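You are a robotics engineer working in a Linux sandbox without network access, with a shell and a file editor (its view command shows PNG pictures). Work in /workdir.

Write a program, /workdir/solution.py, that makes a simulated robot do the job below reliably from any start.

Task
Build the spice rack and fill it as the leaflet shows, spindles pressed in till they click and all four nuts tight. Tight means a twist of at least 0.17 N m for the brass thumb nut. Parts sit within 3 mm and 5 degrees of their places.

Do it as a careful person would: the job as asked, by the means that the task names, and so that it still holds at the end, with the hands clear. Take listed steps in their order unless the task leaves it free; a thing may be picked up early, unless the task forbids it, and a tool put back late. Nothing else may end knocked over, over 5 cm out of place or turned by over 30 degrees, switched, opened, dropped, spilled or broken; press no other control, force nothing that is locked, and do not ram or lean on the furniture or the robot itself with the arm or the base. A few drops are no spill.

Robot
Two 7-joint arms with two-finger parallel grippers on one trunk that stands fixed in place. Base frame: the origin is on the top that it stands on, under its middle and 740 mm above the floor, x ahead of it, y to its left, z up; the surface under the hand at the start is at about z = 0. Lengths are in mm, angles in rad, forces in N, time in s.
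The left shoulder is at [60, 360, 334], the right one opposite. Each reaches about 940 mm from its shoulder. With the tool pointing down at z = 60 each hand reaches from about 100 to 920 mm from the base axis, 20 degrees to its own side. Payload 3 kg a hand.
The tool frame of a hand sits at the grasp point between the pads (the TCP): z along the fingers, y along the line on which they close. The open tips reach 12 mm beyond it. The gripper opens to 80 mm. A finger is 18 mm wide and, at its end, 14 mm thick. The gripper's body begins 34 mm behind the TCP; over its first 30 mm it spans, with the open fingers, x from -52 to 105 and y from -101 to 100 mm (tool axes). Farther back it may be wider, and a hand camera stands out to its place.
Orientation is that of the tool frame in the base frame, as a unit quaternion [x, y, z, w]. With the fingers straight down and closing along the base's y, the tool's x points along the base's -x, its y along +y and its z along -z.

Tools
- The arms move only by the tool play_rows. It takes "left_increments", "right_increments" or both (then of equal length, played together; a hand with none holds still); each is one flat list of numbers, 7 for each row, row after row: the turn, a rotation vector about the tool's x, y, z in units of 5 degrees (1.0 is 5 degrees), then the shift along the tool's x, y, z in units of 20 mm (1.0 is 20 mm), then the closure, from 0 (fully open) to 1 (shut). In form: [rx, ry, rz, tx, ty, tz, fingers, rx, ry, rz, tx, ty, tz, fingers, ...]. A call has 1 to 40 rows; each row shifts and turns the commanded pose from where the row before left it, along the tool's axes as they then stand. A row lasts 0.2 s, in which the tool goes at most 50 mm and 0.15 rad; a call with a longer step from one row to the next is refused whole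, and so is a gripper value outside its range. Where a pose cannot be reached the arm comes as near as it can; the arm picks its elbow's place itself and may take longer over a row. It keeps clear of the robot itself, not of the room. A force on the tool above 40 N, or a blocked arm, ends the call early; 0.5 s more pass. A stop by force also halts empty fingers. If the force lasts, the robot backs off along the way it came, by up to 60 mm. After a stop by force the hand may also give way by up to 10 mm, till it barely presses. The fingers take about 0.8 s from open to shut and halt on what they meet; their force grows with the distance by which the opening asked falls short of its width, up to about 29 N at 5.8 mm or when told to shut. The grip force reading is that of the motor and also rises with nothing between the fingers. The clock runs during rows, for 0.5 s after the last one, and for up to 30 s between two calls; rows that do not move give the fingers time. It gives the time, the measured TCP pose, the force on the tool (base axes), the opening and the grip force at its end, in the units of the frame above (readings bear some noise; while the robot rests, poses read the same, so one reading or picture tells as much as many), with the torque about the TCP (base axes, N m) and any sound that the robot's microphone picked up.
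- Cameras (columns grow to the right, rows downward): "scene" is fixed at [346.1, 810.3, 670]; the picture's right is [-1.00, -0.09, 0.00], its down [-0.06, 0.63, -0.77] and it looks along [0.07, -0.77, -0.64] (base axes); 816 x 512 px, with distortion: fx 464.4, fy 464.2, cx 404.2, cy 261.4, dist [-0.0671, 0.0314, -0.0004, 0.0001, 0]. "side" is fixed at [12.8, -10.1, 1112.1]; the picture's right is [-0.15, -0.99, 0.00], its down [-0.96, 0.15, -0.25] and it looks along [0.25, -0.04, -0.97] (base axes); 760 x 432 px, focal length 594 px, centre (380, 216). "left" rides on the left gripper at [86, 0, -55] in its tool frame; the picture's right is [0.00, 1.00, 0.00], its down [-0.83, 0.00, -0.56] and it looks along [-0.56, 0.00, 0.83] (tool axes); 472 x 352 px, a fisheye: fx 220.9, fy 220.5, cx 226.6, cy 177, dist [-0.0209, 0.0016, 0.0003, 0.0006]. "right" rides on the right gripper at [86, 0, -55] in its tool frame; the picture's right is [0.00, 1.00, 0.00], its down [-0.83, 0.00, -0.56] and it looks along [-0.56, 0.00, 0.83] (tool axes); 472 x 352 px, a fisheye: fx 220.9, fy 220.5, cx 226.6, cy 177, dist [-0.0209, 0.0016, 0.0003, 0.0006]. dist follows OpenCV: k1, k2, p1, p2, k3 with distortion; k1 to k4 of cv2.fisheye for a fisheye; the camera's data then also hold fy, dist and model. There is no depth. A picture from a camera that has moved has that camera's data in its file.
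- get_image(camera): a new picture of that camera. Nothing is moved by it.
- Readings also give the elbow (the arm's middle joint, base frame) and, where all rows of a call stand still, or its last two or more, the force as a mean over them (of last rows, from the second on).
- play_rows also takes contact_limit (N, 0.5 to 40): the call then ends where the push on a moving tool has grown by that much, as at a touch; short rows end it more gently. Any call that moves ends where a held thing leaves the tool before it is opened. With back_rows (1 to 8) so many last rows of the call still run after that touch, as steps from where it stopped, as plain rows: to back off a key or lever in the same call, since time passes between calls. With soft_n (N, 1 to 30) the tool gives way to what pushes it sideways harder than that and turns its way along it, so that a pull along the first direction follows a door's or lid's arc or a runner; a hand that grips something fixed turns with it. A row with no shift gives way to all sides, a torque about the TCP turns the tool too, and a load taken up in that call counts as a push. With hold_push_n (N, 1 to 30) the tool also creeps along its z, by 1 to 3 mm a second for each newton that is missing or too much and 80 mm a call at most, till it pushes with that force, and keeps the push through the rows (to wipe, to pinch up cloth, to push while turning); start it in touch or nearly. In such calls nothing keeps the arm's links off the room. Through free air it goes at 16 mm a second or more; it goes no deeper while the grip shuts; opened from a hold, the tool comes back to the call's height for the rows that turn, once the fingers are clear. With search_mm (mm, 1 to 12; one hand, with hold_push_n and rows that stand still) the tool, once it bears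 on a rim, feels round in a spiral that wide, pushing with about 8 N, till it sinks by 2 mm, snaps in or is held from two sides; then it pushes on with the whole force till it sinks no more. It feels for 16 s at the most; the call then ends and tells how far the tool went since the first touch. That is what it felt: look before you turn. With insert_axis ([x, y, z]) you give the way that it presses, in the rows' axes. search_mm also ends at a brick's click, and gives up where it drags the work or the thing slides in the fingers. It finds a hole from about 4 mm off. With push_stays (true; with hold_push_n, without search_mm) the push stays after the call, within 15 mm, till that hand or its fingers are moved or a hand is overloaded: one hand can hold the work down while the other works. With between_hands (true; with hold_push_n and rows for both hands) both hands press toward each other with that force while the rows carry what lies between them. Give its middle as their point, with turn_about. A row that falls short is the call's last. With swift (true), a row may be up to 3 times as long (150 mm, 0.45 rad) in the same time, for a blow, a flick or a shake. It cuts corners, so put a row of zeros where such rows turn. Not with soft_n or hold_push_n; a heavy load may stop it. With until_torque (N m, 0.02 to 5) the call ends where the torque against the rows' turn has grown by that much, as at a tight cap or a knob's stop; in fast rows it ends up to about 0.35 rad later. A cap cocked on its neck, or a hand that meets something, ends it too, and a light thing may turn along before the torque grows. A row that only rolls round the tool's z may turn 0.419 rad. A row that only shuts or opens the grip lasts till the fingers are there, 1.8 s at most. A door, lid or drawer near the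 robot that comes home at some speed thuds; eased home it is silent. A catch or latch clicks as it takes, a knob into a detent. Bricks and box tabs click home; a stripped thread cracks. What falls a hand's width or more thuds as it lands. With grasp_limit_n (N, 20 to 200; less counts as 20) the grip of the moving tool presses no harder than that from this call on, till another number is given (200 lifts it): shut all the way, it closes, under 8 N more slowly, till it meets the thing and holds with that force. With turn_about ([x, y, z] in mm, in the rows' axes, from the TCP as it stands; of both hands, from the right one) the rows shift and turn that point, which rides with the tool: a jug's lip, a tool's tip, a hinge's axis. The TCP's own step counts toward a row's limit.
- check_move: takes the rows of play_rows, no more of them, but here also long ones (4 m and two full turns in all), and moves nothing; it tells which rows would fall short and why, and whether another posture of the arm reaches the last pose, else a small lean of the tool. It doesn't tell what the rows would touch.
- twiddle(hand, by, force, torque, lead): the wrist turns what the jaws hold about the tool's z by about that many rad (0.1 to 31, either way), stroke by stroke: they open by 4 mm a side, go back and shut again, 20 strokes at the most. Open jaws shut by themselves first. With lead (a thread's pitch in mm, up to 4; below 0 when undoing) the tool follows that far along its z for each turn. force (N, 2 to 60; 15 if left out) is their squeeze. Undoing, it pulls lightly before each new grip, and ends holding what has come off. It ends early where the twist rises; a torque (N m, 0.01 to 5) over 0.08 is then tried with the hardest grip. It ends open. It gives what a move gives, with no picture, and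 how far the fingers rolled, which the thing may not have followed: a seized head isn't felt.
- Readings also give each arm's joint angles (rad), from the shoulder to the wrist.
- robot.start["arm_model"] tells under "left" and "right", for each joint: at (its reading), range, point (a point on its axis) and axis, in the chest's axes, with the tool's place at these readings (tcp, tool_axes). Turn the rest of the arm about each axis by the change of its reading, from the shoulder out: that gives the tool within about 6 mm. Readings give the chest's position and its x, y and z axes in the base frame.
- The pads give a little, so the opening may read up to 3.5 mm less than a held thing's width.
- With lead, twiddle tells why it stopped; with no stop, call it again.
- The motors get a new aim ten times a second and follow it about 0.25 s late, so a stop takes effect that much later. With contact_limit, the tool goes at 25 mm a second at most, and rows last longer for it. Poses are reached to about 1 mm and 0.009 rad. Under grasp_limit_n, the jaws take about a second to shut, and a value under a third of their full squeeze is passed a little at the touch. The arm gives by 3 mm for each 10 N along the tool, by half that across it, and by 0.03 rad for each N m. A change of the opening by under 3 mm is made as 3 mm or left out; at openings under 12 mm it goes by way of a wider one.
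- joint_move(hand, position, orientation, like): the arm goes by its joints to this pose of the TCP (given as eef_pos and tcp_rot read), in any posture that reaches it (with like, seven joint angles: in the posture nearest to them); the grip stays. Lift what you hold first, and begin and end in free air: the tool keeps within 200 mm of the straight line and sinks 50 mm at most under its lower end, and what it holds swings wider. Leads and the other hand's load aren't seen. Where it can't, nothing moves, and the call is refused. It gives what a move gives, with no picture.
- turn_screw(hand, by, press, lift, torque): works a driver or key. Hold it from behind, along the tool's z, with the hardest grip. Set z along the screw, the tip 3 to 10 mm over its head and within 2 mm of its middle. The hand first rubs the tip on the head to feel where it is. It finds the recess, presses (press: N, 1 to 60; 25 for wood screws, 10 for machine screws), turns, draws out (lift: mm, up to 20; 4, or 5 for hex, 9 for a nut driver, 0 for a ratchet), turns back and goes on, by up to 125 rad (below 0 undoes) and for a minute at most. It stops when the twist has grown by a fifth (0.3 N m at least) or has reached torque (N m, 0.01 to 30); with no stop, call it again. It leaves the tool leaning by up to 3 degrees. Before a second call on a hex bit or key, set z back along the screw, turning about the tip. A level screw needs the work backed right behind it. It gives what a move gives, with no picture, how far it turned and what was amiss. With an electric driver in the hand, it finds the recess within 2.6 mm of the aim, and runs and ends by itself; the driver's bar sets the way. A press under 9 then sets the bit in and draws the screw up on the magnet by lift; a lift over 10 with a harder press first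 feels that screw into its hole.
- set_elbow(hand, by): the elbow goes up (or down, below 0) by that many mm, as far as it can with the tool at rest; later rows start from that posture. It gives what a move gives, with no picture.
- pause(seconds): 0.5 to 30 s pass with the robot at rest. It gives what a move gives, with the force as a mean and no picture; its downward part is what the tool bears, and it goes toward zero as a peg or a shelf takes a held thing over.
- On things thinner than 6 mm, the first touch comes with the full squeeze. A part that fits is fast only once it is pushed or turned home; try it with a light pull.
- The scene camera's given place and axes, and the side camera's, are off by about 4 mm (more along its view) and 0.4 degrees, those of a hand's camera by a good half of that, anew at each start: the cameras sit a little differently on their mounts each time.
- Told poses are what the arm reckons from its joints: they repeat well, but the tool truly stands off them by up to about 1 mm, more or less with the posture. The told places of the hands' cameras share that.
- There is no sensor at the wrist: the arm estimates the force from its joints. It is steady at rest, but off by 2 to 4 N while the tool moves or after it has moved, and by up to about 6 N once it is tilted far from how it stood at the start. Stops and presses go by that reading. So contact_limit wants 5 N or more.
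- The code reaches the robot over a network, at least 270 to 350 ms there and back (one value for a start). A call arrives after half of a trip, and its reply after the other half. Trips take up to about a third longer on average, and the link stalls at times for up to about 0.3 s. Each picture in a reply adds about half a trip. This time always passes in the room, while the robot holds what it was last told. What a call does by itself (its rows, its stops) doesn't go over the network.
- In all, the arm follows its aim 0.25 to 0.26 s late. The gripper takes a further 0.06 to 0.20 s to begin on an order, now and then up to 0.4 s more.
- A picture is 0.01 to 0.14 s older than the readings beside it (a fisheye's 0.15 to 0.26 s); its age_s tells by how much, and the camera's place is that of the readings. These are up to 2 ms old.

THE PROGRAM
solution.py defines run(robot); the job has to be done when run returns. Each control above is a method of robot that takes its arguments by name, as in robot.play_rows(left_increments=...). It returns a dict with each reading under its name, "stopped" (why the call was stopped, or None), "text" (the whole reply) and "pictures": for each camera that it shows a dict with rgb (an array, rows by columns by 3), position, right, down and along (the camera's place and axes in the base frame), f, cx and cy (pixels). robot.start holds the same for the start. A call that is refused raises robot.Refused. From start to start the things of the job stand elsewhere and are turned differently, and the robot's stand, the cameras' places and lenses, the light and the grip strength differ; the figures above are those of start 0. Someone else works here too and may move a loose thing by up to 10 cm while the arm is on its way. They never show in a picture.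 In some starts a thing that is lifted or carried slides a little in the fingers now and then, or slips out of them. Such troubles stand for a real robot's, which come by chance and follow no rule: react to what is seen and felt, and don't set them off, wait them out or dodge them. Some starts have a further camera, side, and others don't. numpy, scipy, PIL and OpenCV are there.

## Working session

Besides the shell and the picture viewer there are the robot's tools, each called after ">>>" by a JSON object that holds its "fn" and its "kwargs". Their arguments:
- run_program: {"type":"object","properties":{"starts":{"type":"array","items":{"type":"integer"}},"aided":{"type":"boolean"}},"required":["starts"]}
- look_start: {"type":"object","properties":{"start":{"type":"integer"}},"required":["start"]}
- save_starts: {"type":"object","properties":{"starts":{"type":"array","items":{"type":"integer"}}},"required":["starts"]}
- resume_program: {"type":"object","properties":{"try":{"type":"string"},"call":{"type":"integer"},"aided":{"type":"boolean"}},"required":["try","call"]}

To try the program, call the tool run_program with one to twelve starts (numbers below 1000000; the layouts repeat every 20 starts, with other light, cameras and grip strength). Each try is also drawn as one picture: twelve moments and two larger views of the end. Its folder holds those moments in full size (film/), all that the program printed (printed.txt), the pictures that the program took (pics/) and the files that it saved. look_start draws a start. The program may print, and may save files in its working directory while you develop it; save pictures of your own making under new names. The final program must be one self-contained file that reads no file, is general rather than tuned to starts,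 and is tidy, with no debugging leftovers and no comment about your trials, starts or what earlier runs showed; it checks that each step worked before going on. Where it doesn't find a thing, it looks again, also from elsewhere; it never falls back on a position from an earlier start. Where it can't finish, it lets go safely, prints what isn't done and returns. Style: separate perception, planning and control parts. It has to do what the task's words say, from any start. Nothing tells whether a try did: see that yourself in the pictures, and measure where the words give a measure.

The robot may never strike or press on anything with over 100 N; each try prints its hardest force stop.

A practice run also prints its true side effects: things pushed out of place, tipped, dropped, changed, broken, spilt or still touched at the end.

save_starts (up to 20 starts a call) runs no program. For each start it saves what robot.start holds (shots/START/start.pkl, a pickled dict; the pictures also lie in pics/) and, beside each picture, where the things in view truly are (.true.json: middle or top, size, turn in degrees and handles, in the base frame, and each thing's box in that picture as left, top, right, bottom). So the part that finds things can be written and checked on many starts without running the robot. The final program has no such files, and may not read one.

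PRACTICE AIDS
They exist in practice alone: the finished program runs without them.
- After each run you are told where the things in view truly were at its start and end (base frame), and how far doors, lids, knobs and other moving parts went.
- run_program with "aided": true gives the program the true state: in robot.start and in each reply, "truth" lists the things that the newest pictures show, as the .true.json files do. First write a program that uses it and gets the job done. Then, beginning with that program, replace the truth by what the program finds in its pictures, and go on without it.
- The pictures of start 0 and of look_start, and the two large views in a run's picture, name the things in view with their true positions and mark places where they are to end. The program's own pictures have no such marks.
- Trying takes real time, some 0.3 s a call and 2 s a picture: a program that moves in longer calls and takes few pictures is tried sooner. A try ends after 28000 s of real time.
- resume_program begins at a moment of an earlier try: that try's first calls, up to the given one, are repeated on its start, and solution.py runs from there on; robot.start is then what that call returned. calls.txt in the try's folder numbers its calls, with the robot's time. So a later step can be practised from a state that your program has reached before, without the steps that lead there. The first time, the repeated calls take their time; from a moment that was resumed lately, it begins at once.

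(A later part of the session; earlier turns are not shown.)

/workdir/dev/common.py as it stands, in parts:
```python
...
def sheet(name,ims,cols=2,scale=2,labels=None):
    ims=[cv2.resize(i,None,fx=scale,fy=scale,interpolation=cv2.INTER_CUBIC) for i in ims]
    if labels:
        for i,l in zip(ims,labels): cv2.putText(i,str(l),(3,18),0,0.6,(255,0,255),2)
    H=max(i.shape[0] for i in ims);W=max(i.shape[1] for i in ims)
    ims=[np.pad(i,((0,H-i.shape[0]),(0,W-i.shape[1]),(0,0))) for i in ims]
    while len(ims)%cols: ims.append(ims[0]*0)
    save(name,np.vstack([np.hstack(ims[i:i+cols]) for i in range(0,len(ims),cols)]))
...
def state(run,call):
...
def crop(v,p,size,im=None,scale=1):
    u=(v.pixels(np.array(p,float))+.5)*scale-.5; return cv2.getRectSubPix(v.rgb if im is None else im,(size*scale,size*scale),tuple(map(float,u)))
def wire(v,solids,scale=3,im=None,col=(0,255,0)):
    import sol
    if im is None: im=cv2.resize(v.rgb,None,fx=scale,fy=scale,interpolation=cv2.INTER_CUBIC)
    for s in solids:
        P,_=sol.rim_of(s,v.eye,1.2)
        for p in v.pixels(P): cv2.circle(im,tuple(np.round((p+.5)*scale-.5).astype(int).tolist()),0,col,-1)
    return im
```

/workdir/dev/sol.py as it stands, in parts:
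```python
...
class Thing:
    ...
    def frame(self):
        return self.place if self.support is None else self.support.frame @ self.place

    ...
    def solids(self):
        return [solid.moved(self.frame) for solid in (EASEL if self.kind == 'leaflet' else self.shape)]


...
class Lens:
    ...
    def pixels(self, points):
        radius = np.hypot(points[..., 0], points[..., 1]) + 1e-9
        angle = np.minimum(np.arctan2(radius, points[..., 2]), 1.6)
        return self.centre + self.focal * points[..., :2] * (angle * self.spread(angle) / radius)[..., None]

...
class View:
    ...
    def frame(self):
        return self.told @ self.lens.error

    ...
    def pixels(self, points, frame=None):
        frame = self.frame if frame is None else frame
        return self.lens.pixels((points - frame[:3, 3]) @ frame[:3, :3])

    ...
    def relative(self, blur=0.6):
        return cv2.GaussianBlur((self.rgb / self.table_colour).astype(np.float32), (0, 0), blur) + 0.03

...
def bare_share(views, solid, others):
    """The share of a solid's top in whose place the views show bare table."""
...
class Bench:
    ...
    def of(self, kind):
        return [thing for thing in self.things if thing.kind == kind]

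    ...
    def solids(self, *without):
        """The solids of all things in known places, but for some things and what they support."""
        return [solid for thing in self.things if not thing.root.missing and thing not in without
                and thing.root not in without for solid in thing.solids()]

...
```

```bash
cd /workdir/dev; cat > q7.py <<'E'
from common import *
import sol
from sol import *
ims=[];lab=[]
for n,c in ((21,35),(24,238),(26,131),(30,118),(30,172),(31,118)):
    B,vs,t,A=state(f'022_start{n}',c); j=B.of('black jar')[0]; others=B.fixed+B.solids(j)
    for v in vs:
        b=bare_share([v],j.solids()[0],others)
        if b>0.15:
            p=j.frame[:3,3]+(0,0,80); ims.append(crop(v,p,70,wire(v,j.solids(),3),3)); lab.append('%d %.2f %.0f'%(n,b,np.linalg.norm(p-v.eye)))
            print(n,np.round(v.relative()[tuple(v.pixels(p+(0,0,9)).astype(int)[::-1])],2),np.round(v.table_colour))
sheet('o.png',ims,6,1,lab)
E
python3 q7.py
```

```text
21 [0.31 0.32 0.34] [127. 116.  94.]
21 [0.32 0.33 0.36] [133. 122.  99.]
24 [0.68 0.72 0.84] [127. 118. 105.]
26 [0.63 0.66 0.76] [159. 147. 120.]
30 [0.69 0.73 0.84] [150. 135. 112.]
30 [0.68 0.7  0.81] [140. 126. 105.]
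31 [0.67 0.7  0.79] [125. 118.  99.]
```

View /workdir/dev/o.png

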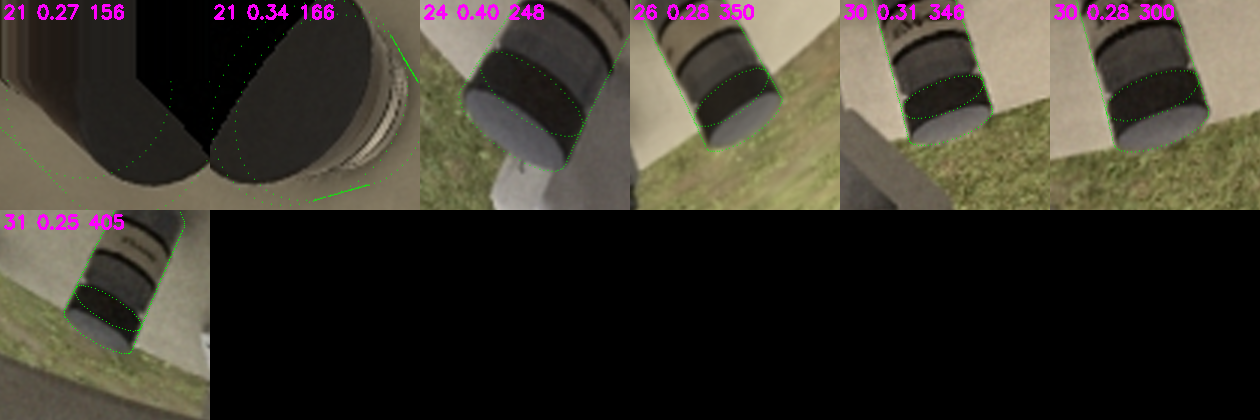

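```bash
cd /workdir && wc -l src/*.py && ls dev runs 2>/dev/null | head -100
```

```text
  137 src/a_geometry.py
   65 src/b_parts.py
  167 src/c0_cameras.py
  147 src/c1_fit.py
  242 src/c2_search.py
  160 src/d_kinematics.py
  170 src/e_planning.py
  335 src/f_grasps.py
  131 src/g_control.py
  363 src/h_job.py
 1917 total
dev:
__pycache__
a.png
a.txt
a1.py
a2.py
b.png
b.txt
build.sh
c.png
cal.py
cal2.py
cal3.py
cal4.py
calls.py
cfg.py
common.py
d1.py
dbg.py
devlog.py
feas.py
gaps.py
hard.py
lay.py
leaflets.json
lf.py
lib0.py
m0.png
m1.png
mock.py
moved.py
nt.sh
nuts.json
o.png
plot.py
q1.py
q2.py
q3.py
q4.py
q5.py
q6.py
q7.py
rm.py
s1.py
s2.py
s3.py
show.py
smoke.py
sol.py
t_guard.py
t_guard2.py
t_mech.py
t_nut.py
t_survey.py

runs:
002_start0
003_start0
004_start0
005_start0
006_start1
006_start10
006_start11
006_start12
006_start2
006_start3
006_start4
006_start5
006_start6
006_start7
006_start8
006_start9
007_start5
008_start5
009_start5
010_start5
011_start5
012_start5
013_start5
014_start5
015_start5
016_start5
017_start5
018_start5
019_start25
020_start25
021_start20
021_start21
021_start22
021_start23
021_start24
021_start26
021_start27
021_start28
021_start29
021_start30
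021_start31
021_start32
022_start20
022_start21
```

```bash
cd /workdir && cat src/a_geometry.py src/b_parts.py
```

```text
"""Builds the spice rack of the leaflet and fills it.

The file has five parts: geometry and the shapes of the parts, perception, planning, control, and the
job itself. Lengths are in mm, angles in rad, poses are 4 x 4 matrices in the robot's base frame.
"""
import itertools

import cv2
import numpy as np
from scipy.sparse.csgraph import dijkstra
from scipy.spatial.transform import Rotation

LEVEL = 1


def note(text, level=1):
    if level <= LEVEL:
        print(text)


# ======================================================================================================
# Geometry
# ======================================================================================================

def pose(position=(0, 0, 0), rotation=None):
    result = np.eye(4)
    result[:3, 3] = position
    if rotation is not None:
        result[:3, :3] = rotation
    return result


def shift(x=0.0, y=0.0, z=0.0):
    return pose((x, y, z))


def turn(x=0.0, y=0.0, z=0.0):
    return pose(rotation=Rotation.from_rotvec((x, y, z)).as_matrix())


def on_table(x, y, yaw=0.0, z=0.0):
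    return shift(x, y, z) @ turn(z=yaw)


def inverse(frame):
    return pose(-frame[:3, :3].T @ frame[:3, 3], frame[:3, :3].T)


def carry(frame, points):
    """Points of a frame, given in its parent frame."""
    return np.asarray(points, float) @ frame[:3, :3].T + frame[:3, 3]


def yaw_of(frame):
    return np.arctan2(frame[1, 0], frame[0, 0])


def tilt_of(frame):
    return np.arccos(np.clip(frame[2, 2], -1, 1))


def rotation_vector(matrix):
    return Rotation.from_matrix(matrix).as_rotvec()


def apart(first, second):
    """Distance and angle between two poses."""
    step = inverse(first) @ second
    return np.linalg.norm(step[:3, 3]), np.linalg.norm(rotation_vector(step[:3, :3]))


def unit(vectors):
    return vectors / (np.linalg.norm(vectors, axis=-1, keepdims=True) + 1e-12)


class Solid:
    """A box, or a cylinder about its z, with the pose of its middle and its half sizes."""

    def __init__(self, frame, half, is_round=False, colour=None):
        self.frame, self.half, self.is_round, self.colour = frame, np.asarray(half, float), is_round, colour

    def moved(self, frame):
        return Solid(frame @ self.frame, self.half, self.is_round, self.colour)

    def grown(self, margin):
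        return Solid(self.frame, self.half + margin, self.is_round, self.colour)

    @property
    def extent(self):
        """Half sizes along the axes of the parent frame."""
        return np.abs(self.frame[:3, :3]) @ self.half

    def local(self, points):
        return (points - self.frame[:3, 3]) @ self.frame[:3, :3]

    def distance(self, points):
        """Signed distance of points from the surface."""
        p = np.abs(self.local(points))
        if self.is_round:
            a, b = np.hypot(p[..., 0], p[..., 1]) - self.half[0], p[..., 2] - self.half[2]
            return np.hypot(np.maximum(a, 0), np.maximum(b, 0)) + np.minimum(np.maximum(a, b), 0)
        p -= self.half
        deepest = np.maximum(np.maximum(p[..., 0], p[..., 1]), p[..., 2])
        np.maximum(p, 0, out=p)
        return np.sqrt(np.einsum('...i,...i', p, p)) + np.minimum(deepest, 0)

    def hit(self, eye, rays):
        """How far each ray from the eye goes till it meets the solid; infinite if it misses."""
        o, d = self.local(eye), rays @ self.frame[:3, :3]
        d = np.where(np.abs(d) < 1e-9, 1e-9, d)
        low, high = (-self.half - o) / d, (self.half - o) / d
        enter, leave = np.minimum(low, high).max(-1), np.maximum(low, high).min(-1)
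        if self.is_round:
            a, b = (d[..., :2] ** 2).sum(-1), d[..., :2] @ o[:2]
            square = b * b - a * (o[:2] @ o[:2] - self.half[0] ** 2)
            root = np.sqrt(np.maximum(square, 0))
            enter = np.where(square > 0, np.maximum(enter, (-b - root) / a), np.inf)
            leave = np.minimum(leave, (-b + root) / a)
        return np.where((enter < leave) & (enter > 0), enter, np.inf)

    def spheres(self, largest=12.0):
        """Spheres (x, y, z, radius) that fill the solid."""
        radius = self.half[0] if self.is_round else min(self.half.min(), largest)
        reach = np.maximum(self.half - radius, 0)
        grid = [np.linspace(-r, r, int(np.ceil(r / max(radius, 7.0) * 1.2)) + 1) for r in reach]
        centres = carry(self.frame, np.stack(np.meshgrid(*grid), -1).reshape(-1, 3))
        return np.column_stack([centres, np.full(len(centres), radius + 1.5)])


def box(x, y, z, colour=None):
    """A box from three ranges; a single number stands for a size about zero."""
    spans = np.array([(-s / 2, s / 2) if np.isscalar(s) else s for s in (x, y, z)], float)
    return Solid(pose(spans.mean(1)), (spans[:, 1] - spans[:, 0]) / 2, False, colour)


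def cylinder(radius, z, colour=None, x=0.0, y=0.0):
    return Solid(shift(x, y, (z[0] + z[1]) / 2), (radius, radius, (z[1] - z[0]) / 2), True, colour)


# ======================================================================================================
# The parts: each frame has its origin under the part's middle, x along the part and z up
# ======================================================================================================

COLOURS = ('red', 'yellow', 'green', 'black')
SHELF_TOP = 18.0
STUD_X, STUD_Y, STUD_TOP = 127.0, 38.0, 89.0
SPINDLE_X = (-56.0, 0.0, 56.0)
POCKET_X = (-84.0, -28.0, 28.0, 84.0)
SHEET = shift(z=6) @ turn(x=np.radians(60))
DIAGRAM_DISCS = carry(SHEET, [(u, 44, 0) for u in (44.6, 81.8, 119.0, 156.2)])


def jar_shape(colour):
    return [cylinder(22, (76, 92), colour), cylinder(22, (0, 76))]


SHAPES = {
    'shelf': [box(276, 96, (0, SHELF_TOP), 'warm')]
    + [cylinder(2.6, (SHELF_TOP, STUD_TOP), None, x, y) for x in (-STUD_X, STUD_X) for y in (-STUD_Y, STUD_Y)],
    'holder': [box(150, (-21, 69), (0, 16), 'warm'), box(120, 27, (16, 38))],
    'leaflet': [box((9, 193), (12, 77), (0, 0.2), 'warm').moved(SHEET)],
    'back board': [box(226, 9, (0, 60), 'warm')],
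    'spindle': [cylinder(6.5, (10, 60), 'warm'), cylinder(3.4, (0, 10), 'warm'), cylinder(2.6, (60, 68), 'warm')],
    'end board': [box(96, 22, (0, 50), 'warm')],
    'grooved rail': [box(276, 20, (0, 10), 'warm')],
    'bored rail': [box(276, 20, (0, 10), 'warm')],
    'nut': [cylinder(10.5, (0, 14), 'warm'), cylinder(7, (14, 17), 'warm')],
    **{f'{colour} jar': jar_shape(colour) for colour in COLOURS},
}
EASEL = [box(424, (-3, 299), (-30, 1)).moved(SHEET), box(424, (60, 215), (0, 100))]


class Thing:
    """A part, the holder or the leaflet, and its place: on the table, or in the frame of what supports it."""

    def __init__(self, kind, place=None, support=None):
        self.kind, self.place, self.support = kind, place, support
        self.missing, self.fitted = place is None, False

    @property
    def frame(self):
        return self.place if self.support is None else self.support.frame @ self.place

    @property
    def root(self):
        return self.support or self

    @property
    def shape(self):
        return SHAPES[self.kind]

    def solids(self):
        return [solid.moved(self.frame) for solid in (EASEL if self.kind == 'leaflet' else self.shape)]


def hand_solids(opening):
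    """The parts of the hand that its own camera sees, in the tool frame."""
    solids = [box(40, 202, (-70, -34))]
    for side in (-1, 1):
        for inner, outer, z, width in ((-1.5, 14, (-14, 12), 19), (6, 21, (-26, -12), 21), (3, 27, (-36, -22), 22)):
            solids.append(box(width, sorted((side * (opening / 2 + inner), side * (opening / 2 + outer))), z))
    return solids
```

```bash
cd /workdir && cat src/c0_cameras.py src/c1_fit.py
```

```text
# ======================================================================================================
# Perception: cameras
# ======================================================================================================

FAR = 5000.0


def camera_pose(picture):
    axes = np.column_stack([picture['right'], picture['down'], picture['along']])
    return pose(picture['position'], Rotation.from_matrix(axes).as_matrix())


class Lens:
    """A hand camera: its optics, its told seat on the tool, and the error found in that seat."""

    def __init__(self, picture, tool):
        self.focal = np.array([picture['f'], picture.get('fy', picture['f'])], float)
        self.centre = np.array([picture['cx'], picture['cy']], float)
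        self.bend = np.array(picture.get('dist', np.zeros(4)), float)[:4]
        self.seats = [inverse(tool) @ camera_pose(picture)]
        self.error = np.eye(4)
        height, width = picture['rgb'].shape[:2]
        self.size = np.array([width, height])
        grid = np.stack(np.meshgrid(np.arange(0, width, 2), np.arange(0, height, 2)), -1) + 0.5
        self.grid_rays = self.rays(grid)
        self.lit = self.grid_rays[..., 2] > np.cos(1.03)

    @property
    def seat(self):
        mean = np.mean(self.seats, 0)
        return pose(mean[:3, 3], Rotation.from_matrix(mean[:3, :3]).as_matrix())

    def spread(self, angle):
        square = angle * angle
        k = self.bend
        return 1 + square * (k[0] + square * (k[1] + square * (k[2] + square * k[3])))

    def pixels(self, points):
        radius = np.hypot(points[..., 0], points[..., 1]) + 1e-9
        angle = np.minimum(np.arctan2(radius, points[..., 2]), 1.6)
        return self.centre + self.focal * points[..., :2] * (angle * self.spread(angle) / radius)[..., None]

    def rays(self, pixels):
        flat = (pixels - self.centre) / self.focal
        angle = radius = np.linalg.norm(flat, axis=-1, keepdims=True)
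        for _ in range(4):
            angle = radius / self.spread(angle)
        return np.concatenate([unit(flat) * np.sin(angle), np.cos(angle)], -1)


def ramp(values, low, high):
    return np.clip((values - low) / (high - low), 0, 1)


def sample(image, pixels):
    flat = pixels.reshape(-1, pixels.shape[-2], 2).astype(np.float32)
    return cv2.remap(image, flat, None, cv2.INTER_LINEAR).reshape(pixels.shape[:-1])


def nearest_hit(eye, rays, solids):
    """How far each ray goes till it meets one of the solids."""
    depth = np.full(rays.shape[:-1], np.inf)
    for solid in solids:
        towards = solid.frame[:3, 3] - eye
        distance, radius = np.linalg.norm(towards), np.linalg.norm(solid.half)
        near = rays @ towards > (np.sqrt(distance ** 2 - radius ** 2) if distance > radius else -np.inf)
        if near.any():
            depth[near] = np.minimum(depth[near], solid.hit(eye, rays[near]))
    return depth


class View:
    """One picture of a hand camera, with colours taken relative to the table's.

    `limbs` are the spheres (x, y, z, radius) that the arms filled when it was taken, and `load` is the
    shape of what the hand held, in the tool frame.
    """

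    def __init__(self, picture, lens, tool, opening, limbs, load=()):
        self.lens, self.opening, self.limbs, self.load = lens, opening, limbs, load
        self.told = camera_pose(picture)
        lens.seats.append(inverse(tool) @ self.told)
        self.tool = self.told @ inverse(lens.seat)
        self.rgb = picture['rgb']
        self.table_colour = self._table_colour()

    @property
    def frame(self):
        return self.told @ self.lens.error

    @property
    def eye(self):
        return self.frame[:3, 3]

    def hand(self, margin=2.0, loaded=True):
        solids = hand_solids(self.opening) + list(self.load if loaded else ())
        return [solid.grown(margin).moved(self.tool) for solid in solids]

    def pixels(self, points, frame=None):
        frame = self.frame if frame is None else frame
        return self.lens.pixels((points - frame[:3, 3]) @ frame[:3, :3])

    def shows(self, points, border=3):
        pixels = self.pixels(points)
        within = ((pixels > border) & (pixels < self.lens.size - 1 - border)).all(-1)
        return within & (unit(points - self.eye) @ self.frame[:3, 2] > np.cos(1.04 - border / self.lens.focal[0]))

    def sees(self, points, solids):
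        """Which points are in the picture with none of the solids, and no part of the hand, before them."""
        ranges = np.linalg.norm(points - self.eye, axis=-1)
        return self.shows(points) & (nearest_hit(self.eye, unit(points - self.eye), solids + self.hand()) > ranges - 2)

    def depth(self, solids, spheres=()):
        """Distance to the solids and spheres for every second pixel."""
        depth = nearest_hit(self.eye, self.lens.grid_rays @ self.frame[:3, :3].T, solids)
        for sphere in spheres:
            towards = (sphere[:3] - self.eye) @ self.frame[:3, :3]
            edge = np.sqrt(max(towards @ towards - sphere[3] ** 2, 1.0))
            depth[(self.lens.grid_rays @ towards > edge) & (depth > edge)] = edge
        return depth

    def sight(self, solids, spheres=()):
        """How far each pixel sees before it comes near the solids or spheres."""
        depth = np.where(self.lens.lit, np.minimum(self.depth(solids, spheres), FAR), 0).astype(np.float32)
        depth = cv2.erode(depth, np.ones((3, 3), np.uint8), borderValue=0)
        return cv2.resize(depth, tuple(self.lens.size.tolist()), interpolation=cv2.INTER_NEAREST)

    def _table_colour(self):
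        rays = self.lens.grid_rays @ self.frame[:3, :3].T
        ground = self.eye + rays * (self.eye[2] / np.maximum(-rays[..., 2:], 0.05))
        colours = cv2.resize(self.rgb, rays.shape[1::-1], interpolation=cv2.INTER_AREA).astype(float) + 1
        plain = (self.lens.lit & np.isinf(self.depth(self.hand(4.0))) & (colours.min(-1) > 45)
                 & (colours.max(-1) < 1.7 * colours.min(-1)))
        on_top = plain & (ground[..., 0] > -50) & (ground[..., 0] < 650) & (np.abs(ground[..., 1]) < 520)
        chosen = colours[on_top if on_top.sum() > 1500 else plain if plain.any() else self.lens.lit]
        return np.median(chosen / chosen[:, 1:2], 0) * np.percentile(chosen[:, 1], 60)

    def relative(self, blur=0.6):
        return cv2.GaussianBlur((self.rgb / self.table_colour).astype(np.float32), (0, 0), blur) + 0.03

    def contrast(self, colour):
        """A picture that is about 0 on the table and about 1 on things of the colour."""
        red, green, blue = cv2.split(self.relative())
        if colour == 'green':
            return (green - red) / (green + red) / 0.38
        if colour == 'black':
            return (0.95 - np.maximum(red, green)) / 0.62
        return (red - blue) / (0.45 if colour == 'warm' else 0.7)

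    def likeness(self, colour):
        """How surely each pixel is of the colour, from 0 to 1; 'warm' is wood, brass, red or yellow."""
        red, green, blue = cv2.split(self.relative())
        warmth, redness = np.log(red / blue), np.log(red / green)
        dark = ramp(0.56 - np.maximum(red, green) + np.clip(-warmth, 0, 0.2), 0, 0.14)
        if colour == 'table':
            return ramp(0.3 - np.abs(warmth), 0, 0.14) * ramp(0.16 - np.abs(redness), 0, 0.08) * (1 - dark)
        if colour == 'warm':
            return cv2.morphologyEx(ramp(warmth, 0.25, 0.55) * ramp(redness, 0.0, 0.08), cv2.MORPH_CLOSE, np.ones((3, 3)))
        if colour == 'red':
            return ramp(redness, 0.35, 0.6) * ramp(redness - 0.65 * warmth, 0, 0.15)
        if colour == 'yellow':
            return ramp(warmth, 0.5, 0.85) * ramp(0.3 * warmth - redness, 0, 0.08) * ramp(redness, -0.1, 0)
        if colour == 'green':
            return ramp(-redness, 0.2, 0.38) * ramp(-warmth, -0.2, 0)
        return dark * ramp(0.15 - warmth, 0, 0.15) * ramp(redness, -0.35, -0.2)


# ======================================================================================================
# Perception: fitting the parts' outlines to pictures
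# ======================================================================================================

def rim_of(solid, eye, spacing):
    """Points on the outline of a solid as seen from the eye, and the outline's direction at each."""
    o, half = solid.local(eye), solid.half
    points, tangents = [np.zeros((0, 3))], [np.zeros((0, 3))]

    def add_line(middle, axis, reach):
        count = int(np.clip(2 * reach / spacing, 1, 60))
        along = np.eye(3)[axis]
        points.append(middle + ((np.arange(count) + 0.5) / count * 2 - 1)[:, None] * reach * 0.97 * along)
        tangents.append(np.tile(along, (count, 1)))

    if solid.is_round:
        angles = np.linspace(0, 2 * np.pi, int(np.clip(2 * np.pi * half[0] / spacing, 10, 60)), endpoint=False)
        out = np.column_stack([np.cos(angles), np.sin(angles), 0 * angles])
        for side in (-1, 1):
            edge = (out @ o > half[0]) != (side * o[2] > half[2])
            points.append(out[edge] * half[0] + (0, 0, side * half[2]))
            tangents.append(np.cross((0, 0, 1), out[edge]))
            if np.hypot(o[0], o[1]) > half[0]:
                angle = np.arctan2(o[1], o[0]) + side * np.arccos(half[0] / np.hypot(o[0], o[1]))
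                add_line(half[0] * np.array([np.cos(angle), np.sin(angle), 0]), 2, half[2])
    else:
        for axis, first, second in ((0, 1, 2), (1, 2, 0), (2, 0, 1)):
            for a, b in ((1, 1), (1, -1), (-1, 1), (-1, -1)):
                if (a * o[first] > half[first]) != (b * o[second] > half[second]) and half[axis] > 1:
                    add_line(a * half[first] * np.eye(3)[first] + b * half[second] * np.eye(3)[second], axis, half[axis])
    return carry(solid.frame, np.concatenate(points)), np.concatenate(tangents) @ solid.frame[:3, :3].T


class Edges:
    """Where a picture shows a thing's outline against the table, next to where the model has it."""

    def __init__(self, view, solids, others, reach, images):
        self.view = view
        eye, focal = view.eye, view.lens.focal[0]
        rows = [np.zeros((0, 7))]
        for solid in solids:
            if solid.colour is None:
                continue
            spacing = 2.5 * max(solid.distance(eye[None])[0], 60) / focal
            points, tangents = rim_of(solid, eye, spacing)
            outward = unit(np.cross(tangents, points - eye))
            outward *= np.sign(((points - solid.frame[:3, 3]) * outward).sum(1))[:, None]
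            ranges = np.linalg.norm(points - eye, axis=1)
            rays = unit(unit(points - eye) + np.array([-2.5, 0.7, 2, 4])[:, None, None] / focal * outward)
            foreign = nearest_hit(eye, rays, others)
            clear = (view.shows(points, 4) & (foreign[0] > ranges) & np.isinf(foreign[1:]).all(0)
                     & np.isinf(nearest_hit(eye, rays[1:], solids)).all(0))
            if not clear.any():
                continue
            points, tangents, outward = points[clear], tangents[clear], outward[clear]
            pixels = view.pixels(points)
            along = unit(view.pixels(points + 0.1 * tangents) - pixels)
            normals = view.pixels(points + 0.1 * outward) - pixels
            normals = unit(normals - (normals * along).sum(1, keepdims=True) * along)
            if (view, solid.colour) not in images:
                images[view, solid.colour] = view.contrast(solid.colour)
            offsets, found = self._search(images[view, solid.colour], pixels, normals, reach)
            rows.append(np.column_stack([points, normals, (normals * pixels).sum(1) + offsets, found]))
        rows = np.concatenate(rows)
        self.points, self.normals, self.places, self.found = rows[:, :3], rows[:, 3:5], rows[:, 5], rows[:, 6] > 0

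    @staticmethod
    def _search(image, pixels, normals, reach):
        steps = np.arange(-reach - 3, reach + 3.1, 0.5)
        profiles = sample(image, pixels[:, None] + steps[:, None] * normals[:, None])
        inside, outside = (profiles[:, 1:-11] + profiles[:, 3:-9]) / 2, (profiles[:, 9:-3] + profiles[:, 11:-1]) / 2
        fall = profiles[:, 5:-7] - profiles[:, 7:-5]
        merit = np.minimum(inside, 0.9) - 1.5 * np.abs(outside) + fall - 0.25 * np.abs(steps[6:-6]) / reach
        best, rows = merit.argmax(1), np.arange(len(pixels))
        window = best[:, None] + np.arange(2, 11)
        drops = np.maximum(profiles[rows[:, None], window - 1] - profiles[rows[:, None], window + 1], 0) ** 2
        offsets = (drops * steps[window]).sum(1) / (drops.sum(1) + 1e-9)
        return offsets, (inside - outside)[rows, best] > np.maximum(0.25, np.abs(outside[rows, best]) * 0.8)

    def misses(self, motion, camera):
        pixels = self.view.pixels(carry(motion, self.points), camera)
        return self.places - (self.normals * pixels).sum(1)


def small_motion(values):
    """A pose from three shifts and three turns, the turns in mm at a lever of 100 mm."""
    return pose(values[:3], Rotation.from_rotvec(np.asarray(values[3:]) / 100).as_matrix())


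STANDING = (15, 15, 0, 0, 0, 15)
STANDING_ROUND = (15, 15, 0, 0, 0, 0)


class Fit:
    """The pose at which a shape's outline best matches the views.

    `freedom` tells how far each of the six ways of moving (about `pivot`) may be off. With `in_hand` the
    pose is relative to the tool. With `calibrate` the seat of the views' camera is corrected as well.
    """

    def __init__(self, shape, frame, views, others, freedom, reaches=(8, 4, 2, 2), pivot=None, in_hand=False,
                 calibrate=False):
        self.frame, self.share, self.count = frame, 0.0, 0
        pivot = pose(frame[:3, 3]) if pivot is None else pivot
        limits = np.array([*freedom, *(np.array([3, 3, 3, 0.6, 0.6, 0.6]) * calibrate), 0.4], float)
        free = np.flatnonzero(limits)
        values, images = np.zeros(13), {}
        self.doubt = limits[:6].copy()
        lens, seat = views[0].lens, views[0].lens.error
        bases = [view.tool if in_hand else np.eye(4) for view in views]

        def motion(v):
            return pivot @ small_motion(v[:6]) @ inverse(pivot)

        for reach in reaches:
            undo = inverse(motion(values))
            edges = [Edges(view, [s.moved(base @ self.frame) for s in shape], others + view.hand(loaded=not in_hand),
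                           reach, images) for view, base in zip(views, bases)]
            found = np.concatenate([e.found for e in edges])
            self.count = len(found)
            if found.sum() < 6:
                self.share = 0.0
                break

            def misses(v):
                step, error = motion(v) @ undo, seat @ small_motion(v[6:12])
                return np.concatenate([e.misses(base @ step @ inverse(base), e.view.told @ error if calibrate else None)
                                       for e, base in zip(edges, bases)]) - v[12]

            now = misses(values)
            slopes = np.column_stack([(now - misses(values + 0.1 * np.eye(13)[i])) / 0.1 for i in free])
            change = np.zeros(len(free))
            for scale in (reach / 2, reach / 3, reach / 4, reach / 4):
                weights = found / (1 + ((now - slopes @ change) / scale) ** 2) ** 2
                normal = (slopes.T * weights) @ slopes + np.diag(limits[free] ** -2.0)
                change = np.linalg.solve(normal, (slopes.T * weights) @ now - values[free] / limits[free] ** 2)
            values[free] += change
            self.frame = motion(values) @ frame
            if calibrate:
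                lens.error = seat @ small_motion(values[6:12])
            self.share = float(np.mean(found & (np.abs(now - slopes @ change) < 1.2)))
            spread = np.zeros(13)
            spread[free] = np.sqrt(np.diag(np.linalg.inv(normal)))
            self.doubt = spread[:6]
        self.values = values
```

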